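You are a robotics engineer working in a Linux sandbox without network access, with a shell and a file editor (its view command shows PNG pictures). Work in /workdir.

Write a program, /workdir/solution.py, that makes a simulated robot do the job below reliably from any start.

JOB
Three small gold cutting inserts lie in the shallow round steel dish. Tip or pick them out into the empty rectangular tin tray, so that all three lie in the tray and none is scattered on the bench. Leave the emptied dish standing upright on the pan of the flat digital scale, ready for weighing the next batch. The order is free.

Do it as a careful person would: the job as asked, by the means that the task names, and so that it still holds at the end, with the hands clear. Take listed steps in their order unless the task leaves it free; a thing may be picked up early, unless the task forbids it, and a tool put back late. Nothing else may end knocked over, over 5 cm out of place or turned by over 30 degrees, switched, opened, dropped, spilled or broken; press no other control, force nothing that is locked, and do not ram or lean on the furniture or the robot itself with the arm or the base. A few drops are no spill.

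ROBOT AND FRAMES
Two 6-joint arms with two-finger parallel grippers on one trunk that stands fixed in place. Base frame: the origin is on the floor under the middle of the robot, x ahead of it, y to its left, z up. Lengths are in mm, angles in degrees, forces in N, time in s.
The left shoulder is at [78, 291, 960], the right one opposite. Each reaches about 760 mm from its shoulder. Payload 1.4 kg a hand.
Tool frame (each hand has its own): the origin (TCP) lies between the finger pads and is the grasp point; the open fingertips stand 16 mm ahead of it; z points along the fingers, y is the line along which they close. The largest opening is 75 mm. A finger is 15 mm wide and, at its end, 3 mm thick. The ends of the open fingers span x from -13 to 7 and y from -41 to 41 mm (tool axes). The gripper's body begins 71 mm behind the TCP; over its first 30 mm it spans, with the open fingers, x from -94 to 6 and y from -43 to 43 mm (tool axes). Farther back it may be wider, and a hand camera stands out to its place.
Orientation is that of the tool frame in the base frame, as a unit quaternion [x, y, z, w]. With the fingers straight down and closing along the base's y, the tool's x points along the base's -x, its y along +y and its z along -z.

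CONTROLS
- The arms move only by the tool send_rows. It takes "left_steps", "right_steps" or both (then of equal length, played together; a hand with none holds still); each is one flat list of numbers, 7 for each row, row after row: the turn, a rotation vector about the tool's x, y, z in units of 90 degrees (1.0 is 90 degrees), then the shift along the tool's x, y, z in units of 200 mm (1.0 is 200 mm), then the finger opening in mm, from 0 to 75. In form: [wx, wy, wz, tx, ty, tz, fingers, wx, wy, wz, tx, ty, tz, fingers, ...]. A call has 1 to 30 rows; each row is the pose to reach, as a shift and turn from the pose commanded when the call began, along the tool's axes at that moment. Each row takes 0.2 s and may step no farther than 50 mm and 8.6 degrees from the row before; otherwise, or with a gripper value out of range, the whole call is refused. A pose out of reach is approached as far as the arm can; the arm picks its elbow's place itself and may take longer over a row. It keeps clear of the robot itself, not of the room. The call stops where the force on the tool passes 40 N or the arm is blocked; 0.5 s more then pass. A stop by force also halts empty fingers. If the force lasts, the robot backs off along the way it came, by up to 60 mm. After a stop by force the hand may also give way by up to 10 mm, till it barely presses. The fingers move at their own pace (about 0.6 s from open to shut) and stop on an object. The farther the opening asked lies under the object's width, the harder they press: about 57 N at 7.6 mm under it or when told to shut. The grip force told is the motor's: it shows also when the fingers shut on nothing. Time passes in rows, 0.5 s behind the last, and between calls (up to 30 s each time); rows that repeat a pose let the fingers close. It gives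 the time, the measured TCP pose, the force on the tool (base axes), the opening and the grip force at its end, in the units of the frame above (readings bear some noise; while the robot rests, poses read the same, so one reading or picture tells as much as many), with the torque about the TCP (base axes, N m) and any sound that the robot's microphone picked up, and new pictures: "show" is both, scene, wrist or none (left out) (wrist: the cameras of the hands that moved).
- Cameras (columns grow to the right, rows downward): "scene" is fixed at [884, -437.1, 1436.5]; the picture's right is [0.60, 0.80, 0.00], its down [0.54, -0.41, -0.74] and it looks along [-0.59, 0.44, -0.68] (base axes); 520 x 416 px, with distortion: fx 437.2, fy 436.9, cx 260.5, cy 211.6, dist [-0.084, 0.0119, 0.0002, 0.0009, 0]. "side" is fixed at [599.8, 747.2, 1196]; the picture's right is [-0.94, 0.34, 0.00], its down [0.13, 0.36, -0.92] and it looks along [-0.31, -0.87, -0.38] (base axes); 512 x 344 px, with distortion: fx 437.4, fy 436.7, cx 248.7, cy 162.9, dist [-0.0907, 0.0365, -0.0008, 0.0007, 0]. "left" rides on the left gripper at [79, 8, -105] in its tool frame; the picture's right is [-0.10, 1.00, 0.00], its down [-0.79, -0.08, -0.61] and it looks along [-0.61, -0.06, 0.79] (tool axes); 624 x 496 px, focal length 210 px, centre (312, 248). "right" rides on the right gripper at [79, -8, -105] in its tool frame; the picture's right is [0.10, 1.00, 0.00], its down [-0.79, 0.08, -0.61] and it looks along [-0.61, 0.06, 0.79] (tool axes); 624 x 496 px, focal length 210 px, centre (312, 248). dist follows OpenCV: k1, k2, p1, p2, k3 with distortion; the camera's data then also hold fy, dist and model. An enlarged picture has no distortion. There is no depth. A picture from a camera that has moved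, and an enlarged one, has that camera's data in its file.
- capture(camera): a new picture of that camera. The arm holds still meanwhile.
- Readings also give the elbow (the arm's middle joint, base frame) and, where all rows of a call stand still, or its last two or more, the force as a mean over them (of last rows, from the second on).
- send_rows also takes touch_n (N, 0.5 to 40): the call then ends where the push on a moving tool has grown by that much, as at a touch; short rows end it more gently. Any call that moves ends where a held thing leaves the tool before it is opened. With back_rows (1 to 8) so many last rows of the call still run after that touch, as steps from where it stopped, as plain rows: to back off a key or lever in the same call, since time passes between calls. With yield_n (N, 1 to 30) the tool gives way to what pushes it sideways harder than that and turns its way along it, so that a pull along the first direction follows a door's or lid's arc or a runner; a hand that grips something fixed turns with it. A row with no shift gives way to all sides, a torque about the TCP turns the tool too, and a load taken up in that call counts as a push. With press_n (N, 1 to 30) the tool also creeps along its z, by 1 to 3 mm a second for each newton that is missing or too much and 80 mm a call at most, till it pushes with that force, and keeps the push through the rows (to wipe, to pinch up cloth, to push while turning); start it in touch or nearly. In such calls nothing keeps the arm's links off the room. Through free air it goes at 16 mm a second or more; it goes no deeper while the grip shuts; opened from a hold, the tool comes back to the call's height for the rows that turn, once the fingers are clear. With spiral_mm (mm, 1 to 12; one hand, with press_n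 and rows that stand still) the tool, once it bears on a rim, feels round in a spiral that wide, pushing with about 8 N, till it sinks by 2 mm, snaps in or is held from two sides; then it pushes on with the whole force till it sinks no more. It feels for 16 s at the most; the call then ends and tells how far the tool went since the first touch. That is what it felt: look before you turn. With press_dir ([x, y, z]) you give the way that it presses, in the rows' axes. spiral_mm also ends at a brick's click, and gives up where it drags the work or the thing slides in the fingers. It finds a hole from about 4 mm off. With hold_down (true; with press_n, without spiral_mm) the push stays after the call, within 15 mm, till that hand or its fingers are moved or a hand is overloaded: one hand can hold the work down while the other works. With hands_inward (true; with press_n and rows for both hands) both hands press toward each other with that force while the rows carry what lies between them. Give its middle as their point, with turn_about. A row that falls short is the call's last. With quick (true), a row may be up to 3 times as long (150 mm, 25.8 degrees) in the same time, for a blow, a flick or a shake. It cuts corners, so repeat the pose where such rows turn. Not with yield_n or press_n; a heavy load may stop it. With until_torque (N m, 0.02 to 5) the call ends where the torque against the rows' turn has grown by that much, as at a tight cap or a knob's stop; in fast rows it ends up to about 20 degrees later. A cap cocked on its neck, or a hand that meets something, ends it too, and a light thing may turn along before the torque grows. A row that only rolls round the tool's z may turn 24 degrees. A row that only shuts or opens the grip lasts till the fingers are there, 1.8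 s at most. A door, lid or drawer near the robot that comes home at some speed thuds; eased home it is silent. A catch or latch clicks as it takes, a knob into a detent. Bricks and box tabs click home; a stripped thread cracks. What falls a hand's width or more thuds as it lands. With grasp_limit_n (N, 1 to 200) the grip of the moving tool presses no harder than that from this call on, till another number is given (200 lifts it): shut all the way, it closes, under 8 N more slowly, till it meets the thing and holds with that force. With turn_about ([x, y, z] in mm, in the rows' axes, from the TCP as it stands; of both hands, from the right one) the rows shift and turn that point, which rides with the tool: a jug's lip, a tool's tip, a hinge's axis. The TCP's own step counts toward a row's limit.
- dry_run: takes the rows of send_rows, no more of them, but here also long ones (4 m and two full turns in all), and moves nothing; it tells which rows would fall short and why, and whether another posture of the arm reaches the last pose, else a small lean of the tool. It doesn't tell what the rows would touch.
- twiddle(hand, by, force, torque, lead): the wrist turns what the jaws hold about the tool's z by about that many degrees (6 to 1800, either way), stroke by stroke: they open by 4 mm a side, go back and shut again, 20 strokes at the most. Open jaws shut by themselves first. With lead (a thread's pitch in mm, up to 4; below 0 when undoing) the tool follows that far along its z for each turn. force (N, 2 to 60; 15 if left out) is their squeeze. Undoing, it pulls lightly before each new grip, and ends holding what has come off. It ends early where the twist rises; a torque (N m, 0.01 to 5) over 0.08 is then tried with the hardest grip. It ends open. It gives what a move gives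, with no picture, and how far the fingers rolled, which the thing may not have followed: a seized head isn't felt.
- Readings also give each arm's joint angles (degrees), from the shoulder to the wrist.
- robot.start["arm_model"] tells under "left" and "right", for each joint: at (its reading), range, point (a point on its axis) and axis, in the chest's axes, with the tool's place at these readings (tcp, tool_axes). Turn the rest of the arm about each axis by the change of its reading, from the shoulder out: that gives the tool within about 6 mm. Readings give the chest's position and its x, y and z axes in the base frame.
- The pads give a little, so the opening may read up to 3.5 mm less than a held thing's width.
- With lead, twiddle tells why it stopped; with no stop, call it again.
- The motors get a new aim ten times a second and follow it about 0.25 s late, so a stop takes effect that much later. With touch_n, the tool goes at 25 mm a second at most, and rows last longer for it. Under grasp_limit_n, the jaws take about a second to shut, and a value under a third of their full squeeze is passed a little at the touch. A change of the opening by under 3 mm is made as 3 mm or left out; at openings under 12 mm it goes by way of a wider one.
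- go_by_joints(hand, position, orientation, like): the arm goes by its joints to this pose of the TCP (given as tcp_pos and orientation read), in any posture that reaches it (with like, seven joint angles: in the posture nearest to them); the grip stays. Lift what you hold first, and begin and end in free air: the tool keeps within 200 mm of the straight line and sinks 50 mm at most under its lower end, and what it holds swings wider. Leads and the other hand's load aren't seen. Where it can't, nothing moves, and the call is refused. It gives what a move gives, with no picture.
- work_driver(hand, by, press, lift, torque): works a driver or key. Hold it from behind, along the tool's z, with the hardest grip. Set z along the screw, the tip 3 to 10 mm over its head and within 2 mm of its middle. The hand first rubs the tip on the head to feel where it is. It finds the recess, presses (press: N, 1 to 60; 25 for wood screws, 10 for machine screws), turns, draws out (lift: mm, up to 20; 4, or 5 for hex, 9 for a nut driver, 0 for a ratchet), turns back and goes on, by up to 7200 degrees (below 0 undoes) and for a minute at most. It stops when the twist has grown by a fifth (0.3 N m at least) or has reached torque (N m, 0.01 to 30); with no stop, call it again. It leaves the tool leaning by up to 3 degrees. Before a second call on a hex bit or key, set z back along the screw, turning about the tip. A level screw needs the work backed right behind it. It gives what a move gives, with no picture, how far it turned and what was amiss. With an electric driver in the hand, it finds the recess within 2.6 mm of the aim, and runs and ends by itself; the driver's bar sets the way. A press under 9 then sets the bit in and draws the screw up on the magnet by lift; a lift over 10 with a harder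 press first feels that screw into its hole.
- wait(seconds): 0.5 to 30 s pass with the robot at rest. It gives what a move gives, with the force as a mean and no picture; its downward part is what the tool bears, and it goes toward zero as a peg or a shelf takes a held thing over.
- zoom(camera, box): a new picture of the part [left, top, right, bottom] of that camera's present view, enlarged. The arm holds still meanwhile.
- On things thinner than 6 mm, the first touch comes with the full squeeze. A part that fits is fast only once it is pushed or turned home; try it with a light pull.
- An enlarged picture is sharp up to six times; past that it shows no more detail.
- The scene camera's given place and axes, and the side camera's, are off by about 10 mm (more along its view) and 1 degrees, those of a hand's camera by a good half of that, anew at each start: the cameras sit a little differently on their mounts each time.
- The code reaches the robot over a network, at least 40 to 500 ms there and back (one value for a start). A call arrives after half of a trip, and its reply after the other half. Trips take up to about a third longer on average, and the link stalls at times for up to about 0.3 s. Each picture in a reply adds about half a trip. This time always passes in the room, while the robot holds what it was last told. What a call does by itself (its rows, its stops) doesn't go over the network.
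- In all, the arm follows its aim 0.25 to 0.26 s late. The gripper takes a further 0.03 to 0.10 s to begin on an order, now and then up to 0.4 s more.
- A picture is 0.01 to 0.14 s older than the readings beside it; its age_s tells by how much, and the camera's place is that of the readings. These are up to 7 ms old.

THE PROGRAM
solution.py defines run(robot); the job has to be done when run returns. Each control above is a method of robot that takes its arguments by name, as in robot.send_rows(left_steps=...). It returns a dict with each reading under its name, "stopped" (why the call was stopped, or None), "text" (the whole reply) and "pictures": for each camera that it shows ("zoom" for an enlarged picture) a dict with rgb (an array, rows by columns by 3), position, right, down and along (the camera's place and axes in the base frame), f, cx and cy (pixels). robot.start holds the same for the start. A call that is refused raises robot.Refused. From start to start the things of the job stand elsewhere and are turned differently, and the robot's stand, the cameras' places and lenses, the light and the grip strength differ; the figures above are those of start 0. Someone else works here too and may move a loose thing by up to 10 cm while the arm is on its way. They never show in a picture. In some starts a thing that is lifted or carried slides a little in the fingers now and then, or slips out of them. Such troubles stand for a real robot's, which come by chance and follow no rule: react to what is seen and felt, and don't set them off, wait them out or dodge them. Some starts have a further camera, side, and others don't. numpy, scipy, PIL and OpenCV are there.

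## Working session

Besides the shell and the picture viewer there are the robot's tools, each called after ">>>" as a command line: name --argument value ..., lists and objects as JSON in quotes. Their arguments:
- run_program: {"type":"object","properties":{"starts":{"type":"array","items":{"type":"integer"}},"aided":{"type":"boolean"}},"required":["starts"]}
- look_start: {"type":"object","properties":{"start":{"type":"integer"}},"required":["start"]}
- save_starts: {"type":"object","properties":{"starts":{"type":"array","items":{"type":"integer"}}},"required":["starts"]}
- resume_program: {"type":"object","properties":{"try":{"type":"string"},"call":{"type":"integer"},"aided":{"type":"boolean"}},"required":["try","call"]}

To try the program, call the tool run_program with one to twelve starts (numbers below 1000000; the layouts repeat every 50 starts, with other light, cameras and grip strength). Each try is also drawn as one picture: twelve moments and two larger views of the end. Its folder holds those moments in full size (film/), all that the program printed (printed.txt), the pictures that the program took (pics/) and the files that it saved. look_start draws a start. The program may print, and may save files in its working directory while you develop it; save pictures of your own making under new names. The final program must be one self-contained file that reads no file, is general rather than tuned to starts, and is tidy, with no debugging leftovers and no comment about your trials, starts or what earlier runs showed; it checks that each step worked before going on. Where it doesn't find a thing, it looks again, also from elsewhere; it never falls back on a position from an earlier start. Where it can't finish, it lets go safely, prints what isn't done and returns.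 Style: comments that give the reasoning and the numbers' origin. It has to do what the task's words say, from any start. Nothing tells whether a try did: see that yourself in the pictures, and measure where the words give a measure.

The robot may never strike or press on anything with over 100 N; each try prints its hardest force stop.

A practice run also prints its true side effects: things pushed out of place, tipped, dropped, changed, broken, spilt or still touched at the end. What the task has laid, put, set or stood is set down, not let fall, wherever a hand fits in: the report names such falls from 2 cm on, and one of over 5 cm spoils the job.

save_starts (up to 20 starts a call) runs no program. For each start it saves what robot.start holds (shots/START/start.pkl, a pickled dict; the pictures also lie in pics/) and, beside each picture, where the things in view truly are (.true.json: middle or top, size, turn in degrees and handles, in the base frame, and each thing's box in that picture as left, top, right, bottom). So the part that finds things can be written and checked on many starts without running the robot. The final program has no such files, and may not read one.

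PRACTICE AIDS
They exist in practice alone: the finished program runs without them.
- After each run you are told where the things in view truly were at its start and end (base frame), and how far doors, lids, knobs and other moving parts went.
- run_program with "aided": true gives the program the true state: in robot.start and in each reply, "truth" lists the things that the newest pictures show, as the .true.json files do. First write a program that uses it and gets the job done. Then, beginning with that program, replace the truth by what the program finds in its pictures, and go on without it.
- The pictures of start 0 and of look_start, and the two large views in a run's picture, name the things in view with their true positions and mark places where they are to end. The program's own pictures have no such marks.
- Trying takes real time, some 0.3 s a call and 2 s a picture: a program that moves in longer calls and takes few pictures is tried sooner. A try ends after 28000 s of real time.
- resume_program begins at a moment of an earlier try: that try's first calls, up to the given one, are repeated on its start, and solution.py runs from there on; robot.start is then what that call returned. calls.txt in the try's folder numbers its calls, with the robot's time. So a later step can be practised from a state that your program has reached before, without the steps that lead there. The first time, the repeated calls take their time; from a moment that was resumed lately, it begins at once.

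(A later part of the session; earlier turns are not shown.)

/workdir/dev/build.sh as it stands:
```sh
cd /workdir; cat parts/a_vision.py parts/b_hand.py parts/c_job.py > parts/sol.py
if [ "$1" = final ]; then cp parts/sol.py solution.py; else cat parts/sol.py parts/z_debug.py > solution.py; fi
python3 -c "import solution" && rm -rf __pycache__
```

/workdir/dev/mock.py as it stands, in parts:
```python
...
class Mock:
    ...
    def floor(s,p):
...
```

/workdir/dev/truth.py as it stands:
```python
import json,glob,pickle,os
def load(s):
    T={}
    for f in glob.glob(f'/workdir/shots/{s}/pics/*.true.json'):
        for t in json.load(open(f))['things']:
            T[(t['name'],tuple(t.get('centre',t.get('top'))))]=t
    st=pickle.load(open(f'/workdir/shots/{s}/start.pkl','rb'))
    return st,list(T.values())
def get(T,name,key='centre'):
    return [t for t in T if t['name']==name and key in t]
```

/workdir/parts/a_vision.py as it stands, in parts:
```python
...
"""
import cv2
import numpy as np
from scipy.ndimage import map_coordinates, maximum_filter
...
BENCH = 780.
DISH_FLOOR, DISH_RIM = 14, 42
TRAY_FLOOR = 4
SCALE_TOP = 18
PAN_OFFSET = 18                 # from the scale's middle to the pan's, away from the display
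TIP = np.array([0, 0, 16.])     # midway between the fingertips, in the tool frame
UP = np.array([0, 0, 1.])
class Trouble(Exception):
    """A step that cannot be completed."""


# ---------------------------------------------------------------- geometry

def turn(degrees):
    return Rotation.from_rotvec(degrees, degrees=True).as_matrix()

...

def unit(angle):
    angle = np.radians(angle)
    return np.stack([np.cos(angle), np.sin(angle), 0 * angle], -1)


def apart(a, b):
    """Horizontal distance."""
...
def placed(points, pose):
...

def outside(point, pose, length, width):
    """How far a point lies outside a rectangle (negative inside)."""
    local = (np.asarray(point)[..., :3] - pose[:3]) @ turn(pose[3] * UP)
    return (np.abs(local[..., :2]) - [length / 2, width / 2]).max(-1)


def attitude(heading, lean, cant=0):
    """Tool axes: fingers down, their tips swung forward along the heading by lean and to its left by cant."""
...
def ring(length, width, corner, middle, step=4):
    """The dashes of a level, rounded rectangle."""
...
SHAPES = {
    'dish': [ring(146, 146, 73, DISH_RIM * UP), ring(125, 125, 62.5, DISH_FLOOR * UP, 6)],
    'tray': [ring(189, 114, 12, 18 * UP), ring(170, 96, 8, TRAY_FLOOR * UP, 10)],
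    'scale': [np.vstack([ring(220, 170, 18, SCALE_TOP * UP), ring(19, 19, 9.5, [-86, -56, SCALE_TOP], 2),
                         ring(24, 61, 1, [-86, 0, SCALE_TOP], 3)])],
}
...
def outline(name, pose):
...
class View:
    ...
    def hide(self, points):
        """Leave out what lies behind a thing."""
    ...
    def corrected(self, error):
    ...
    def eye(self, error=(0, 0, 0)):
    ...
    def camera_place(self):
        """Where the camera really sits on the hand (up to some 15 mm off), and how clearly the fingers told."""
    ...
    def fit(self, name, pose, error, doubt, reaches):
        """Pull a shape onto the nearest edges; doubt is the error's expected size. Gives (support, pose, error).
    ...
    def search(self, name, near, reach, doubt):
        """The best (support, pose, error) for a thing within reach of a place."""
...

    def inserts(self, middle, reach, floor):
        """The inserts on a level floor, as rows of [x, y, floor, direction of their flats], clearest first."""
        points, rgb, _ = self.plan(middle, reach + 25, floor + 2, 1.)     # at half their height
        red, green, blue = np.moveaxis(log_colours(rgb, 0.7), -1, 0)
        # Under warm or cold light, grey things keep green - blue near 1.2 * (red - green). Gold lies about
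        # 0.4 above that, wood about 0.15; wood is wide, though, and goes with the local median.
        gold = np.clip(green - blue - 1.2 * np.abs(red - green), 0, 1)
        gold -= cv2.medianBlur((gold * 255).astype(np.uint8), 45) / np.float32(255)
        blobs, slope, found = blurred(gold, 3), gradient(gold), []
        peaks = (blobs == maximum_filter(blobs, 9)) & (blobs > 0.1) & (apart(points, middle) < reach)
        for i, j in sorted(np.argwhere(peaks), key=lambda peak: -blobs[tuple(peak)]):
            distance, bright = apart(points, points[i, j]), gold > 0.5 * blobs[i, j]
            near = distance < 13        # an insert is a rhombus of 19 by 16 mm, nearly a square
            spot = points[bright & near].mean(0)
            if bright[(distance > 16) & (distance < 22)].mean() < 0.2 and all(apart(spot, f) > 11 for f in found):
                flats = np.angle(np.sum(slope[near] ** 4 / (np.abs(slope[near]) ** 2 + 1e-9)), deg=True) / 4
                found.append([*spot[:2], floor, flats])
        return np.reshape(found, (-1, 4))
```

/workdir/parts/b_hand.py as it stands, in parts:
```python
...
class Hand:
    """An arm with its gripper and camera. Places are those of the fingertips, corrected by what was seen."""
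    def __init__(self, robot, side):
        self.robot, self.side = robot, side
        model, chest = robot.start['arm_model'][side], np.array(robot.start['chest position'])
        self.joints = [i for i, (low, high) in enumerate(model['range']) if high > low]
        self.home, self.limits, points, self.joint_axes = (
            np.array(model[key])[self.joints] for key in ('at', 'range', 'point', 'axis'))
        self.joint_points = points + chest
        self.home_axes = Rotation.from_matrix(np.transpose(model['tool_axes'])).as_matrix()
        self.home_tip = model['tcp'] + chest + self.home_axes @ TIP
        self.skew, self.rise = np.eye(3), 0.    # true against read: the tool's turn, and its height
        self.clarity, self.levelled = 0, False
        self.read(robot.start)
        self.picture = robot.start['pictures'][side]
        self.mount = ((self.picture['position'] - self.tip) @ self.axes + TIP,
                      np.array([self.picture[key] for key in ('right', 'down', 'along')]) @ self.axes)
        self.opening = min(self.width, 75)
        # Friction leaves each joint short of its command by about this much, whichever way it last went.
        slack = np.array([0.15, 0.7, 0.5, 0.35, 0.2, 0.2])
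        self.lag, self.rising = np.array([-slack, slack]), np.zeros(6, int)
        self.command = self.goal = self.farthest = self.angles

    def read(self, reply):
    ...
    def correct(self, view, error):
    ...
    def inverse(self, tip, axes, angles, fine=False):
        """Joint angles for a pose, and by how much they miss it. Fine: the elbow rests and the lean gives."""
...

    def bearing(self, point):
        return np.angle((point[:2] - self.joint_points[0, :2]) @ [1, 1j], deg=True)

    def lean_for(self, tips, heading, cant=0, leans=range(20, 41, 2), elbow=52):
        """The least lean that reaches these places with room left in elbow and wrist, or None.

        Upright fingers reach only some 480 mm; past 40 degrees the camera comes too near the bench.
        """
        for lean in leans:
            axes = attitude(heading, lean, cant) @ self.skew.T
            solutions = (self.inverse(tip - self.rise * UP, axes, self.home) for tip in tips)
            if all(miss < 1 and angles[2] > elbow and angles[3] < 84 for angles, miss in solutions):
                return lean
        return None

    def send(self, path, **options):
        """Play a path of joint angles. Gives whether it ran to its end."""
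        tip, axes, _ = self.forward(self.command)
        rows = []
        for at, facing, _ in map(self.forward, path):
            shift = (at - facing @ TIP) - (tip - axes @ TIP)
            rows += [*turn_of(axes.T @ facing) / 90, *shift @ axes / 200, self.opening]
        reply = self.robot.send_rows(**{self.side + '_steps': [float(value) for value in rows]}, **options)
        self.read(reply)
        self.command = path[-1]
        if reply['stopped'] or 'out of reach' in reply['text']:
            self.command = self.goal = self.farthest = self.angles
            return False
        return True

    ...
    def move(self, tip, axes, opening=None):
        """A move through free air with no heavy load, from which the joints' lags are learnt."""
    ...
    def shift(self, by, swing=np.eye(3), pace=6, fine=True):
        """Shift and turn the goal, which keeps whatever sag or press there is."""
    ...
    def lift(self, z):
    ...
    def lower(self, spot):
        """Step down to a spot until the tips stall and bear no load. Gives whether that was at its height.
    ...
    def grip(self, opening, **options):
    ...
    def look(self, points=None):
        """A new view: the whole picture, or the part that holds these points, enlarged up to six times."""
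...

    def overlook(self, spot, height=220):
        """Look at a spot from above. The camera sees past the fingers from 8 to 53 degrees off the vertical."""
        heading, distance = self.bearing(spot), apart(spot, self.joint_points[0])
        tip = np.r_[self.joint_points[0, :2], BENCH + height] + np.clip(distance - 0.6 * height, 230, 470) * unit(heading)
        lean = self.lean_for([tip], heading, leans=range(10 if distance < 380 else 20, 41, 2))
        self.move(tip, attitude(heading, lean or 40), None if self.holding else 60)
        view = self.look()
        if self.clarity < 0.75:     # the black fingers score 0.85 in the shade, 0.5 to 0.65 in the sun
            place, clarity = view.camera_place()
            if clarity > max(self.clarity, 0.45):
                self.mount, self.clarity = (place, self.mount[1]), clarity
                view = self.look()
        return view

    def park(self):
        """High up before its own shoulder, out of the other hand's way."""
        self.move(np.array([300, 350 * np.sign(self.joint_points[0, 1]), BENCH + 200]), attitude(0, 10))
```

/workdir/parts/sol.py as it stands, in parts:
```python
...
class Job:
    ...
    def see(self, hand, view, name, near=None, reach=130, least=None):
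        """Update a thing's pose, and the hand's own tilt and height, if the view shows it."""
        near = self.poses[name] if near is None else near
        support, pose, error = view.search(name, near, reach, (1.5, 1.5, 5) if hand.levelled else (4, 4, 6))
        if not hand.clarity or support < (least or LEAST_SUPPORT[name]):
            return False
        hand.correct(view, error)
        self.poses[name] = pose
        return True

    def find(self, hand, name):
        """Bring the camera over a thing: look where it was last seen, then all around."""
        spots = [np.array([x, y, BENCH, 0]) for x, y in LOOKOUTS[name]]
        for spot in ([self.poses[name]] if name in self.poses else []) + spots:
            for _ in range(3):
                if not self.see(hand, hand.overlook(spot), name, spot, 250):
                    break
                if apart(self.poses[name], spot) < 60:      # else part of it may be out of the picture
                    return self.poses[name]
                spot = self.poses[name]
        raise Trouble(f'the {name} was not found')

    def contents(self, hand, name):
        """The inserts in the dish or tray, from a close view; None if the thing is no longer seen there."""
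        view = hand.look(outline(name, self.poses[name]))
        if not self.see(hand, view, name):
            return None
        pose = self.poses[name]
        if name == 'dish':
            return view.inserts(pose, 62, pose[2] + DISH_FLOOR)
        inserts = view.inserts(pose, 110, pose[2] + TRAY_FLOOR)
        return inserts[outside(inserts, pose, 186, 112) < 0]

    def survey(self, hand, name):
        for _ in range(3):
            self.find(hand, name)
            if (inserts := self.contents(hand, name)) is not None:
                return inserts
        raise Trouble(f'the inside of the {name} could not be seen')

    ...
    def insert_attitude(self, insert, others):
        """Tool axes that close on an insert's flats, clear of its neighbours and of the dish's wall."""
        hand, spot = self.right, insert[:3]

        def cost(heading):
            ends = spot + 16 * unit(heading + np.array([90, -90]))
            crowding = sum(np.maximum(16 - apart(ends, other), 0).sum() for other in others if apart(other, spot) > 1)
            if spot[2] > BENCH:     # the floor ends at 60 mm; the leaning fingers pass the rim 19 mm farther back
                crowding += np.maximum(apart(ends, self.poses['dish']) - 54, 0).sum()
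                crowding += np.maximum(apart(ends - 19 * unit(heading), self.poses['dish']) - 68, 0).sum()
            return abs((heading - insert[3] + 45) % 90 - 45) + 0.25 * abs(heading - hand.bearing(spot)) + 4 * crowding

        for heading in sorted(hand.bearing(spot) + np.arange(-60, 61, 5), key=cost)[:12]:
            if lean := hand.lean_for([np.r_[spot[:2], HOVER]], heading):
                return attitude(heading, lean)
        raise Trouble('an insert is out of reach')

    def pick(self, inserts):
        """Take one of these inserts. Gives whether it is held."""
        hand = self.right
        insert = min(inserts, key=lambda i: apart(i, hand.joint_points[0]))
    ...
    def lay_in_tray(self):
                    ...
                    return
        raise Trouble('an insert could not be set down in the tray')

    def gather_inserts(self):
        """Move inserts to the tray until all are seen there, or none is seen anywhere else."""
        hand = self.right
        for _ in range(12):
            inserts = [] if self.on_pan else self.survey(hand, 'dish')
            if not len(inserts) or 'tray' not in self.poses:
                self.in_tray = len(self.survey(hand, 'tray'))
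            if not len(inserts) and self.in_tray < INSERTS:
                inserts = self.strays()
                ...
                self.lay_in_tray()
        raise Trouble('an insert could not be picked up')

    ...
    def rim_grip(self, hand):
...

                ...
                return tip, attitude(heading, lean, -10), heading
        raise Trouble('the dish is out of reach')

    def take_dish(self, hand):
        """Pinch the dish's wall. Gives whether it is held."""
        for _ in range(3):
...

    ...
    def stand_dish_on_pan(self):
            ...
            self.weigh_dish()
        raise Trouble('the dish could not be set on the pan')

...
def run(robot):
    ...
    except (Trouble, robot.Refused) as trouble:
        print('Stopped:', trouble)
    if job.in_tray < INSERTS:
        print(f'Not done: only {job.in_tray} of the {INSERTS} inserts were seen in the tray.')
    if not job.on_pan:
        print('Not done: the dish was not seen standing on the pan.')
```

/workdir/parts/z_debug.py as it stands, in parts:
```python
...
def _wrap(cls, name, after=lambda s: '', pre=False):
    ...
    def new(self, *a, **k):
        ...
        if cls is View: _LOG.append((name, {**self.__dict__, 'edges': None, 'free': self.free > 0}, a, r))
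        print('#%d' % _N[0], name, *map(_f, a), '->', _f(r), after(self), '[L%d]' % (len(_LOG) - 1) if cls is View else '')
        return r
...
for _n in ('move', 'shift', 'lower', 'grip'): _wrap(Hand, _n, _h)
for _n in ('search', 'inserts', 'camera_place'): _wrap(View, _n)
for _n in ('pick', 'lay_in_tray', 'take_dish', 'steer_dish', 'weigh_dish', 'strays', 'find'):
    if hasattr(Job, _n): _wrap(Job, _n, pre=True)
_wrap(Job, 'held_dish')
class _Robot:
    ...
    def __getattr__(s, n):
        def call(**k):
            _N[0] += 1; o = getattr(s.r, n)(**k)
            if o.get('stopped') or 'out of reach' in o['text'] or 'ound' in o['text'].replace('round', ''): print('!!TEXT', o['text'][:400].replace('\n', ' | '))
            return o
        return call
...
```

View /workdir/view/a.png

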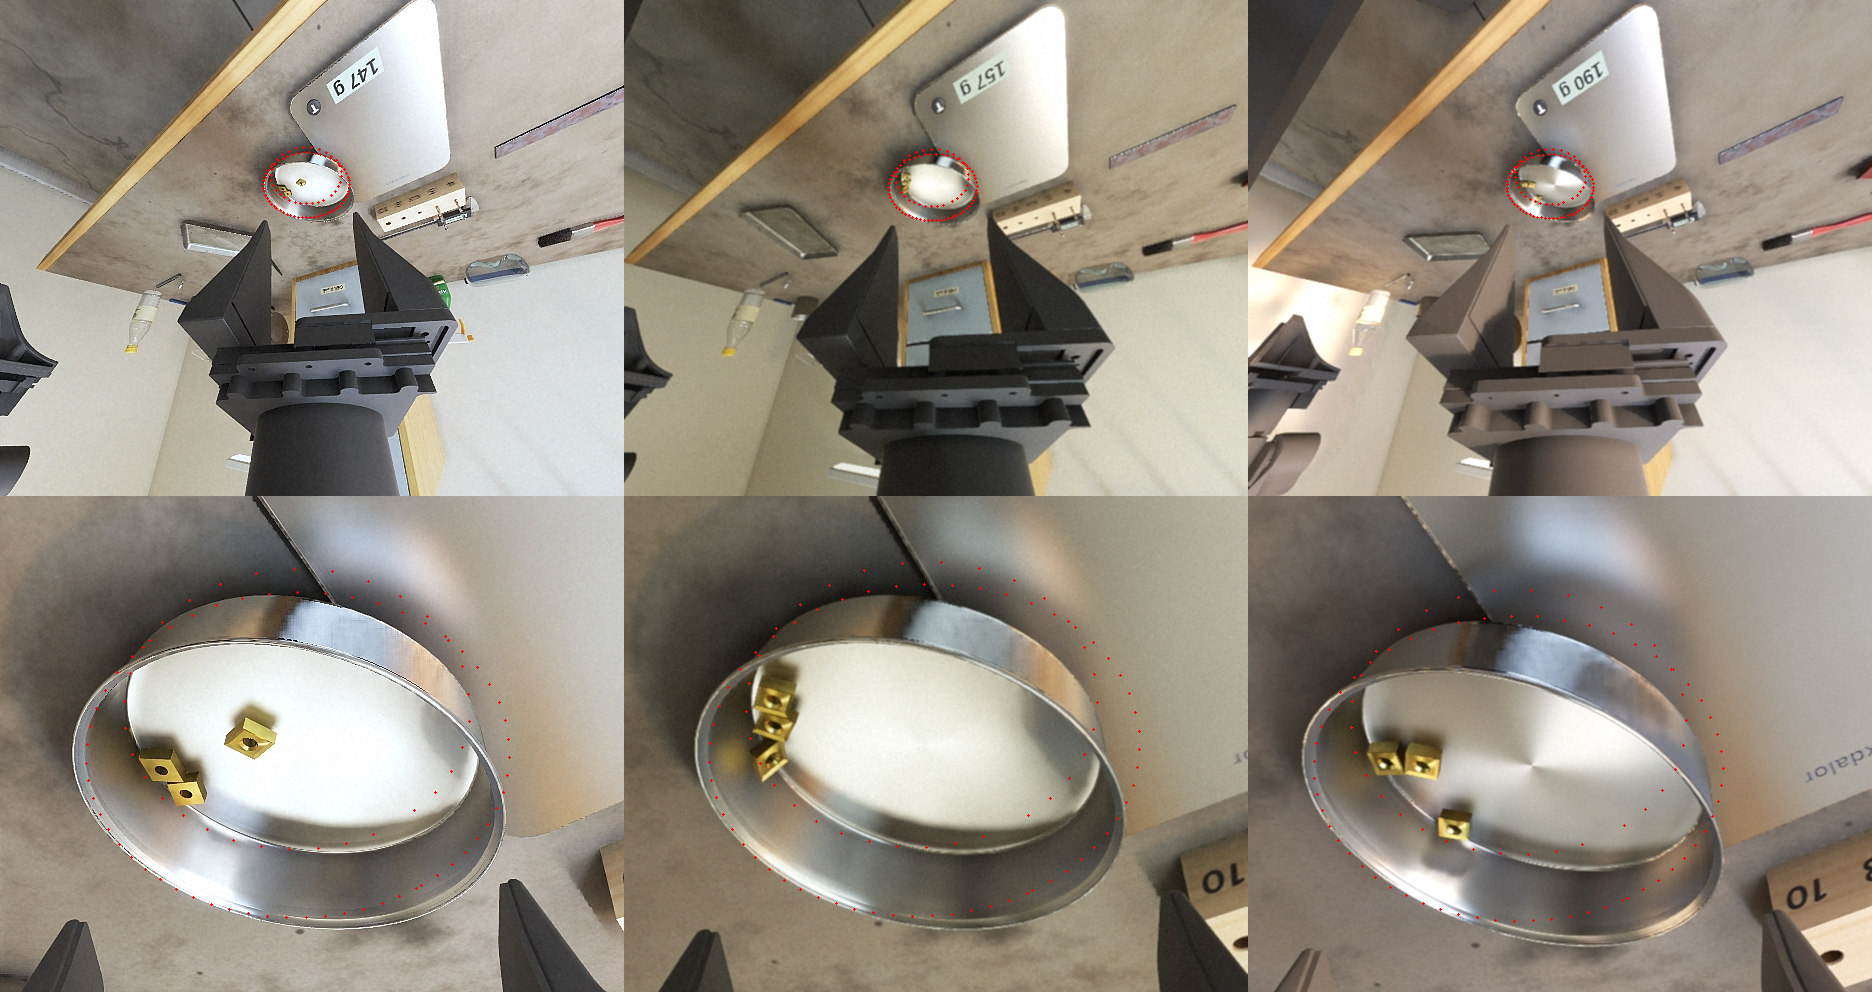

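```bash
cd /workdir && cp -r parts /tmp/parts_v1 && python3 - <<'EOF'
def sub(p,a,b):
    s=open(p).read(); assert a in s,(p,a); open(p,'w').write(s.replace(a,b))
A,B,C='parts/a_vision.py','parts/b_hand.py','parts/c_job.py'
sub(A,'''    """A step that cannot be completed."""
''','''    """A step that cannot be completed."""


class DishOutOfReach(Trouble):
    """The dish stands too far from the hand that needs it."""
''')
sub(A,'''def unit(angle):''','''def tilted(up):
    """The shortest turn from the vertical to a direction."""
    return Rotation.align_vectors(up, UP)[0].as_matrix()


def unit(angle):''')
sub(A,'''    def inserts(self, middle, reach, floor):''','''    def locate_dish(self, foot, up, reach, doubt):
        """(support, foot, up) of a dish that may hang or stand aslant, starting from a guess.

        The search runs in the dish's own frame, and the error found is laid on the dish instead of the hand.
        """
        inside = copy.copy(self)
        inside.tip, inside.axes = (self.tip - foot[:3]) @ tilted(up), tilted(up).T @ self.axes
        support, pose, error = inside.search('dish', np.zeros(4), reach, doubt)
        tip, axes = inside.corrected(error)
        swing = self.axes @ axes.T
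        return support, self.tip + swing @ (pose[:3] - tip), swing[:, 2]

    def inserts(self, middle, reach, floor):''')
sub(A,"import cv2\n","import copy\n\nimport cv2\n")
sub(A,"SCALE_TOP = 18\n","SCALE_TOP = 18\nTRAY_SIZE, SCALE_SIZE = (189, 114), (220, 170)\n")
sub(A,"def outside(point, pose, length, width):","def outside(point, pose, size):")
sub(A,"- [length / 2, width / 2]).max(-1)","- np.divide(size, 2)).max(-1)")
sub(A,"ring(189, 114, 12,","ring(*TRAY_SIZE, 12,")
sub(A,"ring(220, 170, 18, SCALE_TOP","ring(*SCALE_SIZE, 18, SCALE_TOP")

s=open(B).read()
i,j=s.index("    def bearing"),s.index("    def send")
s=s[:i]+'''    def bearing(self, point):
        return np.angle((point[:2] - self.shoulder[:2]) @ [1, 1j], deg=True)

    def reaches(self, tip, axes, elbow=52):
        """Whether a pose leaves room in the elbow and in the wrist, which ends at 88 degrees."""
        angles, miss = self.inverse(tip - self.rise * UP, axes @ self.skew.T, self.home)
        return miss < 1 and angles[2] > elbow and angles[3] < 84

    def leaning(self, tip, least=20):
        """Tool axes for a place: headed away from the shoulder, with no more lean than its distance needs.

        Upright fingers reach only some 480 mm; past 40 degrees the camera comes too near the bench.
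        """
        for lean in range(least, 41, 2):
            if self.reaches(tip, attitude(self.bearing(tip), lean)):
                break
        return attitude(self.bearing(tip), lean)

'''+s[j:]
i=s.index("    def overlook")
s=s[:i]+'''    def overlook(self, spot, height=220):
        """Look at a spot from above. The camera sees past the fingers from 8 to 53 degrees off the vertical."""
        distance = apart(spot, self.shoulder)
        tip = np.r_[self.shoulder[:2], BENCH + height] + np.clip(distance - 0.6 * height, 230, 470) * unit(self.bearing(spot))
        self.move(tip, self.leaning(tip, 10 if distance < 380 else 20), None if self.holding else 60)
        view = self.look()
        if self.clarity < 0.75:     # the black fingers score 0.85 in the shade, 0.5 to 0.65 in the sun
            place, clarity = view.camera_place()
            if clarity > max(self.clarity, 0.45):
                self.mount, self.clarity = (place, self.mount[1]), clarity
                view = self.look()
        return view

    def release(self, opening):
        """Let go, and rise till the tips are over the dish's rim or anything else that they were beside."""
        if self.holding:
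            self.lift(self.tip[2])      # take the press off, or the opening fingers drag what is under them
        self.grip(opening)
        self.lift(self.tip[2] + 55)

    def park(self):
        """Set down whatever is still held, and go high up before the shoulder, out of the other hand's way."""
        if self.holding:
            self.lower(np.r_[self.tip[:2], BENCH])
            self.release(30)
        self.move(np.array([300, 350 * np.sign(self.shoulder[1]), BENCH + 200]), attitude(0, 10))

'''
s=s.replace("        self.joint_points = points + chest\n","        self.joint_points = points + chest\n        self.shoulder = self.joint_points[0]\n")
open(B,'w').write(s)
EOF
cat > parts/c_job.py <<'EOF'

# ---------------------------------------------------------------- the job

INSERTS = 3
HOVER = BENCH + DISH_RIM + 22       # the tips clear the dish's rim even before their height is corrected
# Places to look at, in turn, until a thing is found; each view covers about 250 mm around its place.
LOOKOUTS = {
    'dish': [(480, 0), (560, -120), (560, 120), (380, -80), (380, 80)],
    'tray': [(450, -270), (560, -200), (350, -330), (520, -420), (400, -100)],
    'scale': [(450, 200), (550, 130), (380, 280), (550, 300), (400, 60)],
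}
# True outlines earn a support of 0.7 to 0.9; less for the scale, whose plate can mirror the bench's own tone.
LEAST_SUPPORT = {'dish': 0.68, 'tray': 0.62, 'scale': 0.56}
# The size of the error to expect in a view: tilt, tilt, height.
SURE, UNSURE, SLID = (1.5, 1.5, 5), (4, 4, 6), (6, 6, 10)


class Job:
    def __init__(self, robot):
        self.left, self.right = Hand(robot, 'left'), Hand(robot, 'right')
        self.poses, self.dish_up, self.dish_lifted = {}, UP, False
        self.in_tray, self.on_pan = 0, False

    # ------------------------------------------------------------ looking

    def see(self, hand, view, name, near=None, reach=130, least=None):
        """Update a thing's pose, and the hand's own tilt and height, if the view shows it."""
        near = self.poses[name] if near is None else near
        if name == 'dish' and self.dish_lifted:
            return self.see_dish(view, self.resting_places(near), reach, UNSURE)
        if name == 'scale':
            view.hide(np.vstack(SHAPES['dish'])[:, 0] @ tilted(self.dish_up).T + self.poses['dish'][:3])
        support, pose, error = view.search(name, near, reach, SURE if hand.levelled else UNSURE)
        if not hand.clarity or support < (least or LEAST_SUPPORT[name]):
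            return False
        hand.correct(view, error)
        self.poses[name] = pose
        return True

    def resting_places(self, near):
        """How a dish that was let go may stand: on the bench, on the scale, or aslant over one of its edges."""
        level = [(np.r_[near[:2], z], UP) for z in (BENCH, BENCH + SCALE_TOP)]
        downhill = unit(self.poses['scale'][3] + np.arange(0, 360, 90))
        # With a foot of 45 mm radius over an 18 mm step, it leans by about 15 degrees and stands 11 mm high.
        return level + [(np.r_[near[:2], BENCH + 11], 0.97 * UP + 0.26 * way) for way in downhill]

    def see_dish(self, view, guesses, reach, doubt):
        """Update the dish's foot and tilt, if the view shows it near one of the guesses for them."""
        support, foot, up = max((view.locate_dish(*guess, reach, doubt) for guess in guesses), key=lambda fit: fit[0])
        if support < 0.65:
            return False
        self.poses['dish'], self.dish_up = np.r_[foot, 0], up
        return True

    def find(self, hand, name):
        """Bring the camera over a thing: look where it was last seen, then all around, then again with more doubt."""
        spots = ([self.poses[name]] if name in self.poses else []) + [np.array([x, y, BENCH, 0]) for x, y in LOOKOUTS[name]]
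        for _ in range(2):
            for spot in spots:
                for _ in range(3):
                    if not self.see(hand, hand.overlook(spot), name, spot, 250):
                        break
                    if apart(self.poses[name], spot) < 60:      # else part of it may be out of the picture
                        return self.poses[name]
                    spot = self.poses[name]
            hand.levelled = False
        raise Trouble(f'the {name} was not found')

    def contents(self, hand, name):
        """The inserts in the dish or tray, from a close view; None if the thing is no longer seen there."""
        view = hand.look(outline(name, self.poses[name]))
        if not self.see(hand, view, name):
            return None
        pose = self.poses[name]
        if name == 'dish':
            return view.inserts(pose, 62, pose[2] + DISH_FLOOR)
        inserts = view.inserts(pose, 110, pose[2] + TRAY_FLOOR)
        return inserts[outside(inserts, pose, TRAY_SIZE) < -2]

    def survey(self, hand, name):
        for _ in range(3):
            self.find(hand, name)
            if (inserts := self.contents(hand, name)) is not None:
                return inserts
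        raise Trouble(f'the inside of the {name} could not be seen')

    # ------------------------------------------------------------ inserts

    def lost_inserts(self):
        """Search the bench along the way from dish to tray and around it, and the dish from other sides."""
        hand, dish, tray = self.right, self.pickup, self.poses['tray']
        middle = (dish + tray) / 2
        for spot in (middle, dish + [110, 0, 0, 0], tray, middle + [120, 0, 0, 0], middle - [100, 0, 0, 0]):
            view = hand.overlook(spot, 160)
            if not self.dish_lifted and apart(spot, dish) < 120 and len(hidden := self.contents(hand, 'dish') or []):
                return hidden
            for glint in view.inserts(spot, 250, BENCH):
                if outside(glint, tray, TRAY_SIZE) > 0:
                    close = hand.look(glint[:3] + 40 * unit(np.arange(0, 360, 90))).inserts(glint, 20, BENCH)
                    if len(close):
                        return close[:1]
        return []

    def insert_attitude(self, insert, others):
        """Tool axes that close on an insert's flats, clear of its neighbours and of the dish's wall."""
        hand, spot = self.right, insert[:3]

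        def cost(heading):
            ends = spot + 16 * unit(heading + np.array([90, -90]))
            crowding = sum(np.maximum(16 - apart(ends, other), 0).sum() for other in others if apart(other, spot) > 1)
            if spot[2] > BENCH:     # the floor ends at 60 mm; the leaning fingers pass the rim 19 mm farther back
                crowding += np.maximum(apart(ends, self.poses['dish']) - 54, 0).sum()
                crowding += np.maximum(apart(ends - 19 * unit(heading), self.poses['dish']) - 68, 0).sum()
            return abs((heading - insert[3] + 45) % 90 - 45) + 0.25 * abs(heading - hand.bearing(spot)) + 4 * crowding

        for heading in sorted(hand.bearing(spot) + np.arange(-60, 61, 5), key=cost)[:12]:
            for lean in range(20, 41, 2):
                if hand.reaches(np.r_[spot[:2], HOVER], attitude(heading, lean)):
                    return attitude(heading, lean)
        raise (DishOutOfReach if spot[2] > BENCH else Trouble)('an insert is out of reach')

    def pick(self, inserts):
        """Take one of these inserts. Gives whether it is held."""
        hand = self.right
        insert = min(inserts, key=lambda i: apart(i, hand.shoulder))
        for _ in range(3):
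            hand.move(np.r_[insert[:2], HOVER], self.insert_attitude(insert, inserts), 28)
            if insert[2] > BENCH:
                inserts = self.contents(hand, 'dish')
            else:
                inserts = hand.look(insert[:3] + 60 * unit(np.arange(0, 360, 90))).inserts(insert, 60, BENCH)
            if inserts is None or not len(inserts):
                return False
            insert = min(inserts, key=lambda i: apart(i, hand.tip))
            if apart(insert, hand.tip) < 12:
                break
        else:
            return False
        # The tips' near corners touch first, with their middle 2 mm above the floor.
        spot = insert[:3] + 2 * UP
        for _ in range(3):
            if not hand.lower(spot):
                break
            hand.rise += spot[2] - hand.tip[2]
            seen = hand.look(hand.tip + 30 * unit(np.arange(0, 360, 90))).inserts(hand.tip, 18, insert[2])
            if len(seen):       # else the near rim hides it, and the view from above has to do
                spot[:2] = min(seen, key=lambda i: apart(i, spot))[:2]
            # Pushed far by one finger, or nipped at a corner, an insert twists out of the 11 mm wide tips.
            across = (spot - hand.tip) @ hand.axes[:, 1]
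            if abs(across) < 5 and apart(spot - across * hand.axes[:, 1], hand.tip) < 4:
                hand.grip(0, grasp_limit_n=20)
                break
            hand.lift(spot[2] + 22)
        hand.lift(HOVER - 4)
        return hand.holding

    def lay_in_tray(self):
        """Carry the held insert to a free place in the tray and put it down there, unless it slips on the way."""
        hand = self.right
        slots = np.array([[x, y, TRAY_FLOOR + 2] for x in range(-45, 46, 15) for y in (-12, 0, 12)])
        spot = self.poses['tray'][:3]
        for _ in range(6):
            tip = np.r_[spot[:2], BENCH + 48]       # low, so that a slip is a short fall
            hand.move(tip, hand.leaning(tip))
            if not hand.holding:
                return
            inserts = self.contents(hand, 'tray')
            if inserts is None:
                spot = self.find(hand, 'tray')[:3]
                continue
            # Near the tray's middle, with room for the fingers beside the inserts that are there.
            free = placed(slots, self.poses['tray'])
            room = np.min([apart(free, other) for other in inserts] + [np.full(len(free), 28)], 0)
            spot = free[np.argmax(room - 0.1 * apart(free, self.poses['tray']) - 0.05 * apart(free, hand.tip))]
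            if apart(spot, hand.tip) < 20:
                if hand.lower(spot) or not hand.holding:
                    return hand.release(22)
                hand.lift(HOVER)
        raise Trouble('an insert could not be set down in the tray')

    def gather_inserts(self):
        """Move inserts to the tray until all are seen there, or none is seen anywhere else."""
        hand = self.right
        for _ in range(12):
            inserts = [] if self.dish_lifted else self.survey(hand, 'dish')
            if not self.dish_lifted:
                self.pickup = self.poses['dish']
            if not len(inserts) or 'tray' not in self.poses:
                self.in_tray = len(self.survey(hand, 'tray'))
            if not len(inserts) and self.in_tray < INSERTS:
                inserts = self.lost_inserts()
            if not len(inserts):
                return
            if self.pick(inserts):
                self.lay_in_tray()
        raise Trouble('an insert could not be picked up')

    # ------------------------------------------------------------ dish

    def pan(self):
        return placed(np.array([PAN_OFFSET, 0, SCALE_TOP]), self.poses['scale'])

    def wall(self, heading, above=0):
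        """The place on the dish's wall to pinch: on a heading's left, 17 mm under the rim."""
        return self.poses['dish'][:3] + tilted(self.dish_up) @ (68 * unit(heading + 90) + (DISH_RIM - 17 + above) * UP)

    def wall_attitude(self, hand):
        """Heading and tool axes for the pinch, with elbow room left for the lift.

        Beside the dish, the lean that reach calls for runs along the wall; the cant follows the wall's flare.
        """
        for heading in hand.bearing(self.poses['dish']) + np.array([7, 20, 35]):
            for lean in range(20, 45, 2):
                axes = tilted(self.dish_up) @ attitude(heading, lean, -10)
                if hand.reaches(self.wall(heading, 45), axes, elbow=62):
                    return heading, axes
        raise DishOutOfReach('the dish is out of reach')

    def follow_dish(self, hand, reach, doubt):
        return self.see_dish(hand.look(), [(self.poses['dish'], self.dish_up)], reach, doubt)

    def take_dish(self, hand):
        """Pinch the dish's wall. Gives whether it is held."""
        for _ in range(3):
            heading, axes = self.wall_attitude(hand)
            hand.move(self.wall(heading, 45), axes, 36)
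            if not self.follow_dish(hand, 130, (4, 4, 10)):
                return False
            if apart(self.wall(heading, 45), hand.tip) < 12:
                break
        else:
            return False
        for above in (20, 0, 0):
            if np.linalg.norm(self.wall(heading, above) - hand.tip) > 2.5:
                hand.shift(self.wall(heading, above) - hand.tip)
        if self.follow_dish(hand, 30, SURE) and np.linalg.norm(self.wall(heading) - hand.tip) < 10:
            hand.grip(0, grasp_limit_n=200)
        if not hand.holding:
            hand.release(36)
        return hand.holding

    def move_dish(self, hand, by, swing=np.eye(3)):
        """Move the hand, and see how the dish hangs in it then: it droops by 8 degrees, and may slide or slip out."""
        foot, up = (self.poses['dish'][:3] - hand.tip) @ hand.axes, self.dish_up @ hand.axes
        hand.shift(by, swing, 10, False)
        self.poses['dish'], self.dish_up = np.r_[hand.tip + hand.axes @ foot, 0], hand.axes @ up
        return hand.holding and self.follow_dish(hand, 30, SLID)

    def steer_dish(self, hand, goal, slack, swing=np.eye(3)):
        """Bring the held dish's foot to a goal, level. Gives whether it is seen there."""
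        for _ in range(4):
            swing = swing @ tilted(self.dish_up).T
            if not self.move_dish(hand, goal - swing @ (self.poses['dish'][:3] - hand.tip) - hand.tip, swing):
                return False
            dish, swing = self.poses['dish'], np.eye(3)
            if apart(dish, goal) < slack and abs(dish[2] - goal[2]) < 6 and apart(self.dish_up, UP) < 0.06:
                return True
        return False

    def carry_to_pan(self, hand):
        """Bring the held dish just over the pan. Gives whether it got there."""
        self.dish_lifted, start = True, self.poses['dish']
        height = BENCH + SCALE_TOP + 18     # clear of the scale, yet a slip is a fall of under 5 cm
        if not (self.move_dish(hand, 35 * UP) and self.steer_dish(hand, np.r_[start[:2], height], 25)):
            return False
        # Stop short of the pan and look whether the scale is still there: the display and the button show then.
        way = hand.bearing(self.pan())
        if not self.steer_dish(hand, np.r_[self.pan()[:2], height] - 45 * unit(way), 25, turn((way - hand.bearing(start)) * UP)):
            return False
        self.see(hand, hand.look(), 'scale', least=0.45)
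        return self.steer_dish(hand, np.r_[self.pan()[:2], height - 5], 8)

    def stand_dish_on_pan(self):
        hand = self.left
        self.find(hand, 'dish')
        for _ in range(5):
            self.find(hand, 'scale')
            if self.take_dish(hand):
                rest = self.pan() if self.carry_to_pan(hand) else np.r_[self.poses['dish'][:2], BENCH]
                if hand.holding:
                    hand.lower(hand.tip + rest - self.poses['dish'][:3])
                hand.release(36)
            dish = self.find(hand, 'dish')
            if apart(dish, self.pan()) < 150:       # judge both from the same place
                self.see(hand, hand.look(), 'scale', least=0.45)
                self.on_pan = apart(dish, self.pan()) < 20
            if self.on_pan:
                return
        raise Trouble('the dish could not be set on the pan')

    def draw_dish_nearer(self, hand):
        """Slide the dish over the bench, clear of tray and scale, to where both hands reach it."""
        self.find(hand, 'dish')
        if hand is self.left:
            self.find(hand, 'scale')
        if self.take_dish(hand):
            dish = self.poses['dish'][:3]
            shifts = (np.arange(0, 121, 20)[:, None, None] * unit(np.arange(0, 360, 10))).reshape(-1, 3)
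            ways = dish + np.linspace(0, 1, 7)[:, None, None] * shifts
            room = np.minimum(*(outside(ways, self.poses[name], size) for name, size in (('tray', TRAY_SIZE), ('scale', SCALE_SIZE))))
            reach = np.maximum(apart(ways[-1], self.left.shoulder), apart(ways[-1], self.right.shoulder))
            clear = room.min(0) >= min(room[0, 0], 90)      # the rim's 73 mm and the finger outside it
            hand.shift(shifts[clear][reach[clear].argmin()], pace=5, fine=False)
            hand.release(36)

    # ------------------------------------------------------------ the whole

    def work(self, step, hand, other):
        """Do a step with one hand. If the dish was put too far from it, the other hand helps."""
        try:
            step()
        except DishOutOfReach:
            hand.park()
            self.draw_dish_nearer(other)
            other.park()
            step()
        hand.park()

    def do(self):
        self.left.park()
        self.work(self.gather_inserts, self.right, self.left)
        self.work(self.stand_dish_on_pan, self.left, self.right)
        if self.in_tray < INSERTS:      # a lost insert may have lain hidden under the dish's flare
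            self.work(self.gather_inserts, self.right, self.left)


def run(robot):
    job = Job(robot)
    try:
        job.do()
    except (Trouble, robot.Refused) as trouble:
        print('Stopped:', trouble)
        for hand in (job.left, job.right):
            hand.park()
    if job.in_tray < INSERTS:
        print(f'Not done: only {job.in_tray} of the {INSERTS} inserts were seen in the tray.')
    if not job.on_pan:
        print('Not done: the dish was not seen standing on the pan.')
EOF
python3 - <<'EOF'
def sub(p,a,b):
    s=open(p).read(); assert a in s,(p,a); open(p,'w').write(s.replace(a,b))
C='/workdir/parts/c_job.py'
sub(C,'''            if not self.dish_lifted and apart(spot, dish) < 120 and len(hidden := self.contents(hand, 'dish') or []):
                return hidden
''','''            if not self.dish_lifted and apart(spot, dish) < 120:
                hidden = self.contents(hand, 'dish')
                if hidden is not None and len(hidden):
                    return hidden
''')
sub(C,'''            inserts = [] if self.dish_lifted else self.survey(hand, 'dish')
            if not self.dish_lifted:
                self.pickup = self.poses['dish']
''','''            inserts = []
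            if not self.dish_lifted:
                inserts, self.pickup = self.survey(hand, 'dish'), self.poses['dish']
''')
sub(C,"        self.poses, self.dish_up, self.dish_lifted = {}, UP, False\n","        self.poses, self.dish_up, self.dish_lifted = {}, UP, False\n        self.pickup = None      # where the dish stood while it was emptied\n")
Z='/workdir/parts/z_debug.py'
sub(Z,"for _n in ('search', 'inserts', 'camera_place'): _wrap(View, _n)","for _n in ('search', 'inserts', 'camera_place'): _wrap(View, _n)")
sub(Z,"('pick', 'lay_in_tray', 'take_dish', 'steer_dish', 'weigh_dish', 'strays', 'find')","('pick', 'lay_in_tray', 'take_dish', 'steer_dish', 'carry_to_pan', 'lost_inserts', 'find', 'draw_dish_nearer')")
sub(Z,"_wrap(Job, 'held_dish')","_wrap(Job, 'see_dish', lambda s: 'foot %s up %s' % (s.poses['dish'][:3], np.degrees(s.dish_up[:2])))")
sub(Z,"print('!!TEXT', o['text'][:400].replace('\\n', ' | '))","print('!!TEXT', o.get('stopped'), [l for l in o['text'].splitlines() if not l.startswith(('left_', 'right_', 'chest'))])")
sub(Z,"print('#%d' % _N[0], name, *map(_f, a),","print('#%d' % _N[0], name, *map(_f, a if name != 'see_dish' else ()),")
EOF
sh dev/build.sh; cat dev/mock.py | head -150
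```

```text
import sys,os; sys.path[:0]=['/workdir/dev','/workdir']
import numpy as np, cv2, importlib
import solution as S
from solution import turn,turn_of,unit,apart,placed,outside,ring,TIP,UP,Rotation
from truth import load,get
class Refused(Exception): pass
class Mock:
    Refused=Refused
    def __init__(s,n,event=None):
        s.start,T=load(n); s.event=event; s.calls=0; s.fired=set()
        g=lambda k:get(T,k)[0]
        d=g('steel parts dish')['centre']; s.dish=np.array([d[0],d[1],780.]); s.dR=np.eye(3)
        t=g('tin tray'); s.tray=np.array([*t['centre'][:2],780.,t['yaw']]); s.scale=np.array([d[0]-30,d[1]+200,780.,0])
        s.ins=[np.r_[s.dish+[x,y,14],45.] for x,y in((-15,22),(-15,-22),(24,0))]
        s.H={k:S.Hand(s,k) for k in('left','right')}; s.st={k:dict(q=h.angles,tip=h.forward(h.angles)[0],R=h.forward(h.angles)[1],w=75.,held=None) for k,h in s.H.items()}
        for k,a in s.st.items(): a['ctip'],a['cR']=a['tip'],a['R']
        s.skew=turn([2,-3,1]); s.rise=-5
    def true(s,a): return a['tip']+s.rise*UP,a['R']@s.skew
    def floor(s,p):
        if apart(p,s.dish)<62: return s.dish[2]+14
        if apart(p,s.dish)<75: return s.dish[2]+15
        if outside(p,s.tray,180,105)<0: return 784
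        if outside(p,s.scale,220,170)<0: return 798
        return 780
    def release(s,a):
        h=a['held']; a['held']=None
        if h is None: return
        if h[0]=='dish':
            z=798 if outside(s.dish,s.scale,220,170)<0 else 780; print('MOCK dish falls',round(s.dish[2]-z),'tilt',turn_of(s.dR)[:2]); s.setdish(np.r_[s.dish[:2],z],np.eye(3))
        else: i=s.ins[h[1]]; f=s.floor(i); print('MOCK insert falls',round(i[2]-f)); i[2]=f
    def setdish(s,p,R=np.eye(3)):
        for i in s.ins:
            if apart(i,s.dish)<63 and abs(i[2]-s.dish[2]-14)<3: i[:3]+=p-s.dish
        s.dish,s.dR=np.array(p,float),R
    def send_rows(s,left_steps=None,right_steps=None,**kw):
        k='left' if left_steps else 'right'; a=s.st[k]; h=s.H[k]; rows=np.reshape(left_steps or right_steps,(-1,7)); assert 0<len(rows)<=30
        p0,R0=a['ctip']-a['cR']@TIP,a['cR']; last=np.zeros(6); stopped=None; s.calls+=1
        for r in rows:
            if np.linalg.norm(r[3:6]-last[3:])*200>50 or np.linalg.norm(turn_of(turn(r[:3]*90)@turn(last[:3]*90).T))>8.6: raise Refused('step too long')
            last=r[:6]; a['cR']=R0@turn(r[:3]*90); a['ctip']=p0+R0@r[3:6]*200+a['cR']@TIP
            q=h.inverse(a['ctip'],a['cR'],a['q'])[0]; sl=np.array([.15,.7,.5,.35,.2,.2]); a['f']=np.clip(a.get('f',q),q-sl,q+sl)
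            tip,R,_=h.forward(a['f']); H=a['held']
            if H and H[0]=='dish':
                tip=tip-15*UP; foot=tip+s.rise*UP+R@s.skew@H[1]; fl=798 if outside(foot,s.scale,300,250)<0 and apart(foot,H[3])>30 else H[3][2]
                if fl-foot[2]>0 and s.dish[2]<fl-1: print('MOCK dish hits scale',fl-foot[2])
                tip=tip+max(0,fl-foot[2])*UP
            else: tip=tip+max(0,s.floor(tip)+2-tip[2]-s.rise)*UP
            a['q']=h.inverse(tip,R,a['f'],True)[0]; a['tip'],a['R'],_=h.forward(a['q']); tip,R=s.true(a)
            if H and H[0]=='dish': s.setdish(tip+R@H[1],R@H[2])
            elif H: s.ins[H[1]][:3]=tip+R@H[2]
            if r[6]>a['w']+1: s.release(a); a['w']=r[6]
            elif not H and r[6]<a['w']:
                a['w']=r[6]
                if r[6]==0:
                    for j,i in enumerate(s.ins):
                        d=(i[:3]-tip)@R
                        if abs(d[0])<6 and abs(d[1])<8 and abs(i[2]-tip[2])<5: a['held']=('ins',j,d*[1,0,1]); a['w']=11.4; print('MOCK insert offset',d)
                    if abs(apart(tip,s.dish)-69)<12 and 15<tip[2]-s.dish[2]<36: a['held']=('dish',(s.dish-tip)@R,turn([-5,0,0])@R.T,s.dish.copy()); a['w']=4.5; print('MOCK dish grip',apart(tip,s.dish),tip[2]-s.dish[2])
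            if s.event and s.event(s,k,a): stopped='slip'; a['ctip'],a['cR']=a['tip'],a['R']; break
        o={'stopped':stopped,'text':stopped or ''}
        for k,a in s.st.items():
            q=np.zeros(7); q[s.H[k].joints]=a['q']
            o.update({k+'_joint angles':q,k+'_orientation':Rotation.from_matrix(a['R']).as_quat(),k+'_tcp_pos':a['tip']-a['R']@TIP,k+'_width':a['w']})
        return o
    def render(s,k,f,cx,cy):
        a=s.st[k]; tip,R=s.true(a); m=s.H[k].mount; eye=tip+R@(m[0]+[3,-4,2]-TIP); A=m[1]@R.T; im=np.full((496,624,3),(140,130,120),np.uint8)
        def poly(P,c,hull=False):
            d=(np.array(P).reshape(-1,3)-eye)@A.T; d=d[d[:,2]>15]
            if len(d)<3: return
            u=np.round((d[:,:2]/d[:,2:]*f+[cx-.5,cy-.5])*16).clip(-3e5,3e5).astype(np.int32); cv2.fillPoly(im,[cv2.convexHull(u) if hull else u],c,cv2.LINE_AA,4)
        sh=lambda *x:ring(*x)[:,0]
        poly(placed(sh(220,170,18,18*UP),s.scale),(200,200,200)); poly(placed(sh(19,19,9.5,[-86,-56,18],1),s.scale),(50,50,60)); poly(placed(sh(24,61,1,[-86,0,18],1),s.scale),(150,170,160))
        poly(placed(sh(189,114,12,18*UP),s.tray),(80,80,78)); poly(placed(sh(170,96,8,4*UP),s.tray),(170,170,165))
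        def ins(i): poly(placed(np.array([[x,y,z] for x in(-6.5,6.5) for y in(-6.5,6.5) for z in(0,4.8)]),i),(190,160,60),True)
        for i in s.ins:
            if i[2]<790: ins(i)
        D=lambda P:P@s.dR.T+s.dish
        poly(D(sh(125,125,62.5,14*UP)),(60,55,50)); poly(D(sh(146,146,73,42*UP)),(95,95,98)); keep=im.copy(); poly(D(sh(146,146,73,42*UP)),(1,2,3)); inside=(im==(1,2,3)).all(2); im=keep.copy()
        poly(D(sh(125,125,62.5,14*UP)),(225,220,215)); im[~inside]=keep[~inside]
        for i in s.ins:
            if i[2]>=790: ins(i)
        for g in(1,-1): poly(((np.array([[-60,0,-50],[-25,0,-9],[-6,0,15],[5.5,0,16],[5.5,3,16],[7,5.6,-5],[7,30,-50]])+[0,a['w']/2,0])*[1,g,1]-TIP)@R.T+tip,(35,35,35))
        return dict(rgb=np.clip(im+np.random.normal(0,2,im.shape),0,255).astype(np.uint8),f=f,cx=cx,cy=cy)
    def capture(s,camera): return {'text':'','pictures':{camera:s.render(camera,210.3,312,248)}}
    def zoom(s,camera,box):
        assert 0<=box[0]<box[2]<=624 and 0<=box[1]<box[3]<=496,box
        k=624/(box[2]-box[0]); return {'text':'','pictures':{'zoom':s.render(camera,210.3*k,(312-box[0])*k,(248-box[1])*k)}}
def once(s,key,cond):
    if cond and key not in s.fired: s.fired.add(key); print('MOCK EVENT',key); return True
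def ev(kind,v=None):
    def f(s,k,a):
        tip=s.true(a)[0]; H=a['held']
        if kind=='dishR' and once(s,kind,k=='right' and tip[2]<900): s.setdish(s.dish+[*v,0])
        if kind=='dishL' and once(s,kind,k=='left' and tip[2]<900): s.setdish(s.dish+[*v,0])
        if kind=='tray' and once(s,kind,bool(H) and apart(tip,s.tray)<120): s.tray=s.tray+[*v,0,15]
        if kind=='scale' and once(s,kind,bool(H) and H[0]=='dish' and apart(s.dish,H[3])>20): s.scale=s.scale+[*v,0,10]
        if kind=='wall' and once(s,kind,True): s.ins[0][:]=np.r_[s.dish+[*v,14],10]
        if kind=='slipI' and once(s,kind,bool(H) and H[0]=='ins' and apart(tip,s.dish)>v[0]): s.release(a); a['w']=0; return True
        if kind=='slipD' and once(s,kind,bool(H) and H[0]=='dish' and np.linalg.norm(s.dish-H[3])>v[0]): s.release(a); a['w']=0; return True
    return f
if __name__=='__main__':
    os.makedirs('/tmp/mock',exist_ok=True); os.chdir('/tmp/mock')
    for arg in sys.argv[1:]:
        p=arg.split(','); m=Mock(int(p[0]),ev(p[1],[float(x) for x in p[2:]]) if len(p)>1 else None); print('==',arg); S.run(m)
        print('tray',[bool(outside(i,m.tray,180,105)<0) for i in m.ins],'dish-pan',m.dish-placed(np.array([18,0,18]),m.scale), [l[5:] for l in open('out.txt').read().splitlines() if l.startswith('MOCK') and 'offset' not in l and 'insert falls 0' not in l])
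        os.system('cp out.txt "out_%s.txt"'%arg)
```

```bash
cd /workdir && sed -i -E 's/outside\(([a-z\.]+),([a-z\.]+),([0-9]+),([0-9]+)\)/outside(\1,\2,(\3,\4))/g' dev/mock.py && python3 - <<'EOF'
def sub(p,a,b):
    s=open(p).read(); assert a in s,(p,a); open(p,'w').write(s.replace(a,b))
sub('parts/c_job.py',"hand.overlook(spot), name, spot, 250)","hand.overlook(spot, 120 if hand.holding else 220), name, spot, 250)")
sub('parts/b_hand.py',"def overlook(self, spot, height=220):","def overlook(self, spot, height):")
EOF
sh dev/build.sh; (python3 dev/mock.py 0 0,dishR,90,40 0,dishL,100,-120 0,tray,70,-70 0,scale,-50,80 2>&1 | cut -c1-250) ; (python3 dev/mock.py 0,slipI,120 0,slipI,30 0,slipD,15 0,slipD,150 0,wall,-50,10  2>&1| cut -c1-250)
```

```text
== 0
calls 137 cpu 17 picks 3 takes 1 stops 0

tray [True, True, True] dish-pan [-0.8  1.4  0. ] ['dish grip 69.60667847252584 26.116878327439963', 'dish falls 0 tilt [-0.8 -0.5]']
== 0,dishR,90,40
calls 302 cpu 21 picks 5 takes 2 stops 0

tray [True, True, True] dish-pan [-0.5  2.7  0. ] ['EVENT dishR', 'dish grip 68.72031518827588 24.948244975351486', 'dish falls 0 tilt [ 4.2 -0.9]', 'dish grip 68.95258825325874 25.48916440345363', 'dish falls 0 tilt [-0.5 -0.2]']
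== 0,dishL,100,-120
calls 441 cpu 19 picks 3 takes 1 stops 0

tray [True, True, True] dish-pan [-1.5  2.4  0. ] ['EVENT dishL', 'dish grip 68.68041648233925 25.35769848837242', 'dish falls 0 tilt [ 0.8 -1. ]']
== 0,tray,70,-70
calls 580 cpu 20 picks 3 takes 1 stops 0

tray [True, True, True] dish-pan [-0.4  1.2  0. ] ['EVENT tray', 'dish grip 69.34737423643278 25.119668142340743', 'dish falls 0 tilt [-0.7 -0.7]']
== 0,scale,-50,80
calls 717 cpu 21 picks 3 takes 1 stops 0

tray [True, True, True] dish-pan [-2.1  0.1  0. ] ['dish grip 69.68925850519166 26.243482581011108', 'EVENT scale', 'dish falls 0 tilt [-0.9 -0.2]']
== 0,slipI,120
calls 160 cpu 22 picks 4 takes 1 stops 1

tray [True, True, True] dish-pan [-1.   1.9  0. ] ['EVENT slipI', 'insert falls 52', 'dish grip 68.89313499488836 25.192077917768415', 'dish falls 0 tilt [-0.3 -0.3]']
== 0,slipI,30
calls 313 cpu 22 picks 4 takes 1 stops 1

tray [True, True, True] dish-pan [-1.2  2.2  0. ] ['EVENT slipI', 'insert falls 43', 'dish grip 69.72105998792725 26.300891481227268', 'dish falls 0 tilt [-0.3 -0.2]']
== 0,slipD,15
calls 462 cpu 28 picks 3 takes 2 stops 1

tray [True, True, True] dish-pan [-0.7  2.3  0. ] ['dish grip 69.06328971391432 25.18243467749312', 'EVENT slipD', 'dish falls 17 tilt [ 4.7 -1. ]', 'dish grip 69.960759075979 26.683721479497308', 'dish falls 0 tilt [-0.4 -0.1]']
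== 0,slipD,150
calls 617 cpu 28 picks 3 takes 2 stops 1

tray [True, True, True] dish-pan [-1.   2.5  0. ] ['dish grip 69.02651624741527 25.202238918316425', 'EVENT slipD', 'dish falls 17 tilt [-0.5 -0.5]', 'dish grip 69.21583908971296 25.669483700941328', 'dish falls 0 tilt [-0.2  0.4]']
== 0,wall,-50,10
calls 753 cpu 23 picks 3 takes 1 stops 0

tray [True, True, True] dish-pan [-1.5  1.9  0. ] ['EVENT wall', 'dish grip 68.93586983765717 25.181872949810895', 'dish falls 0 tilt [-0.3 -0.3]']
```

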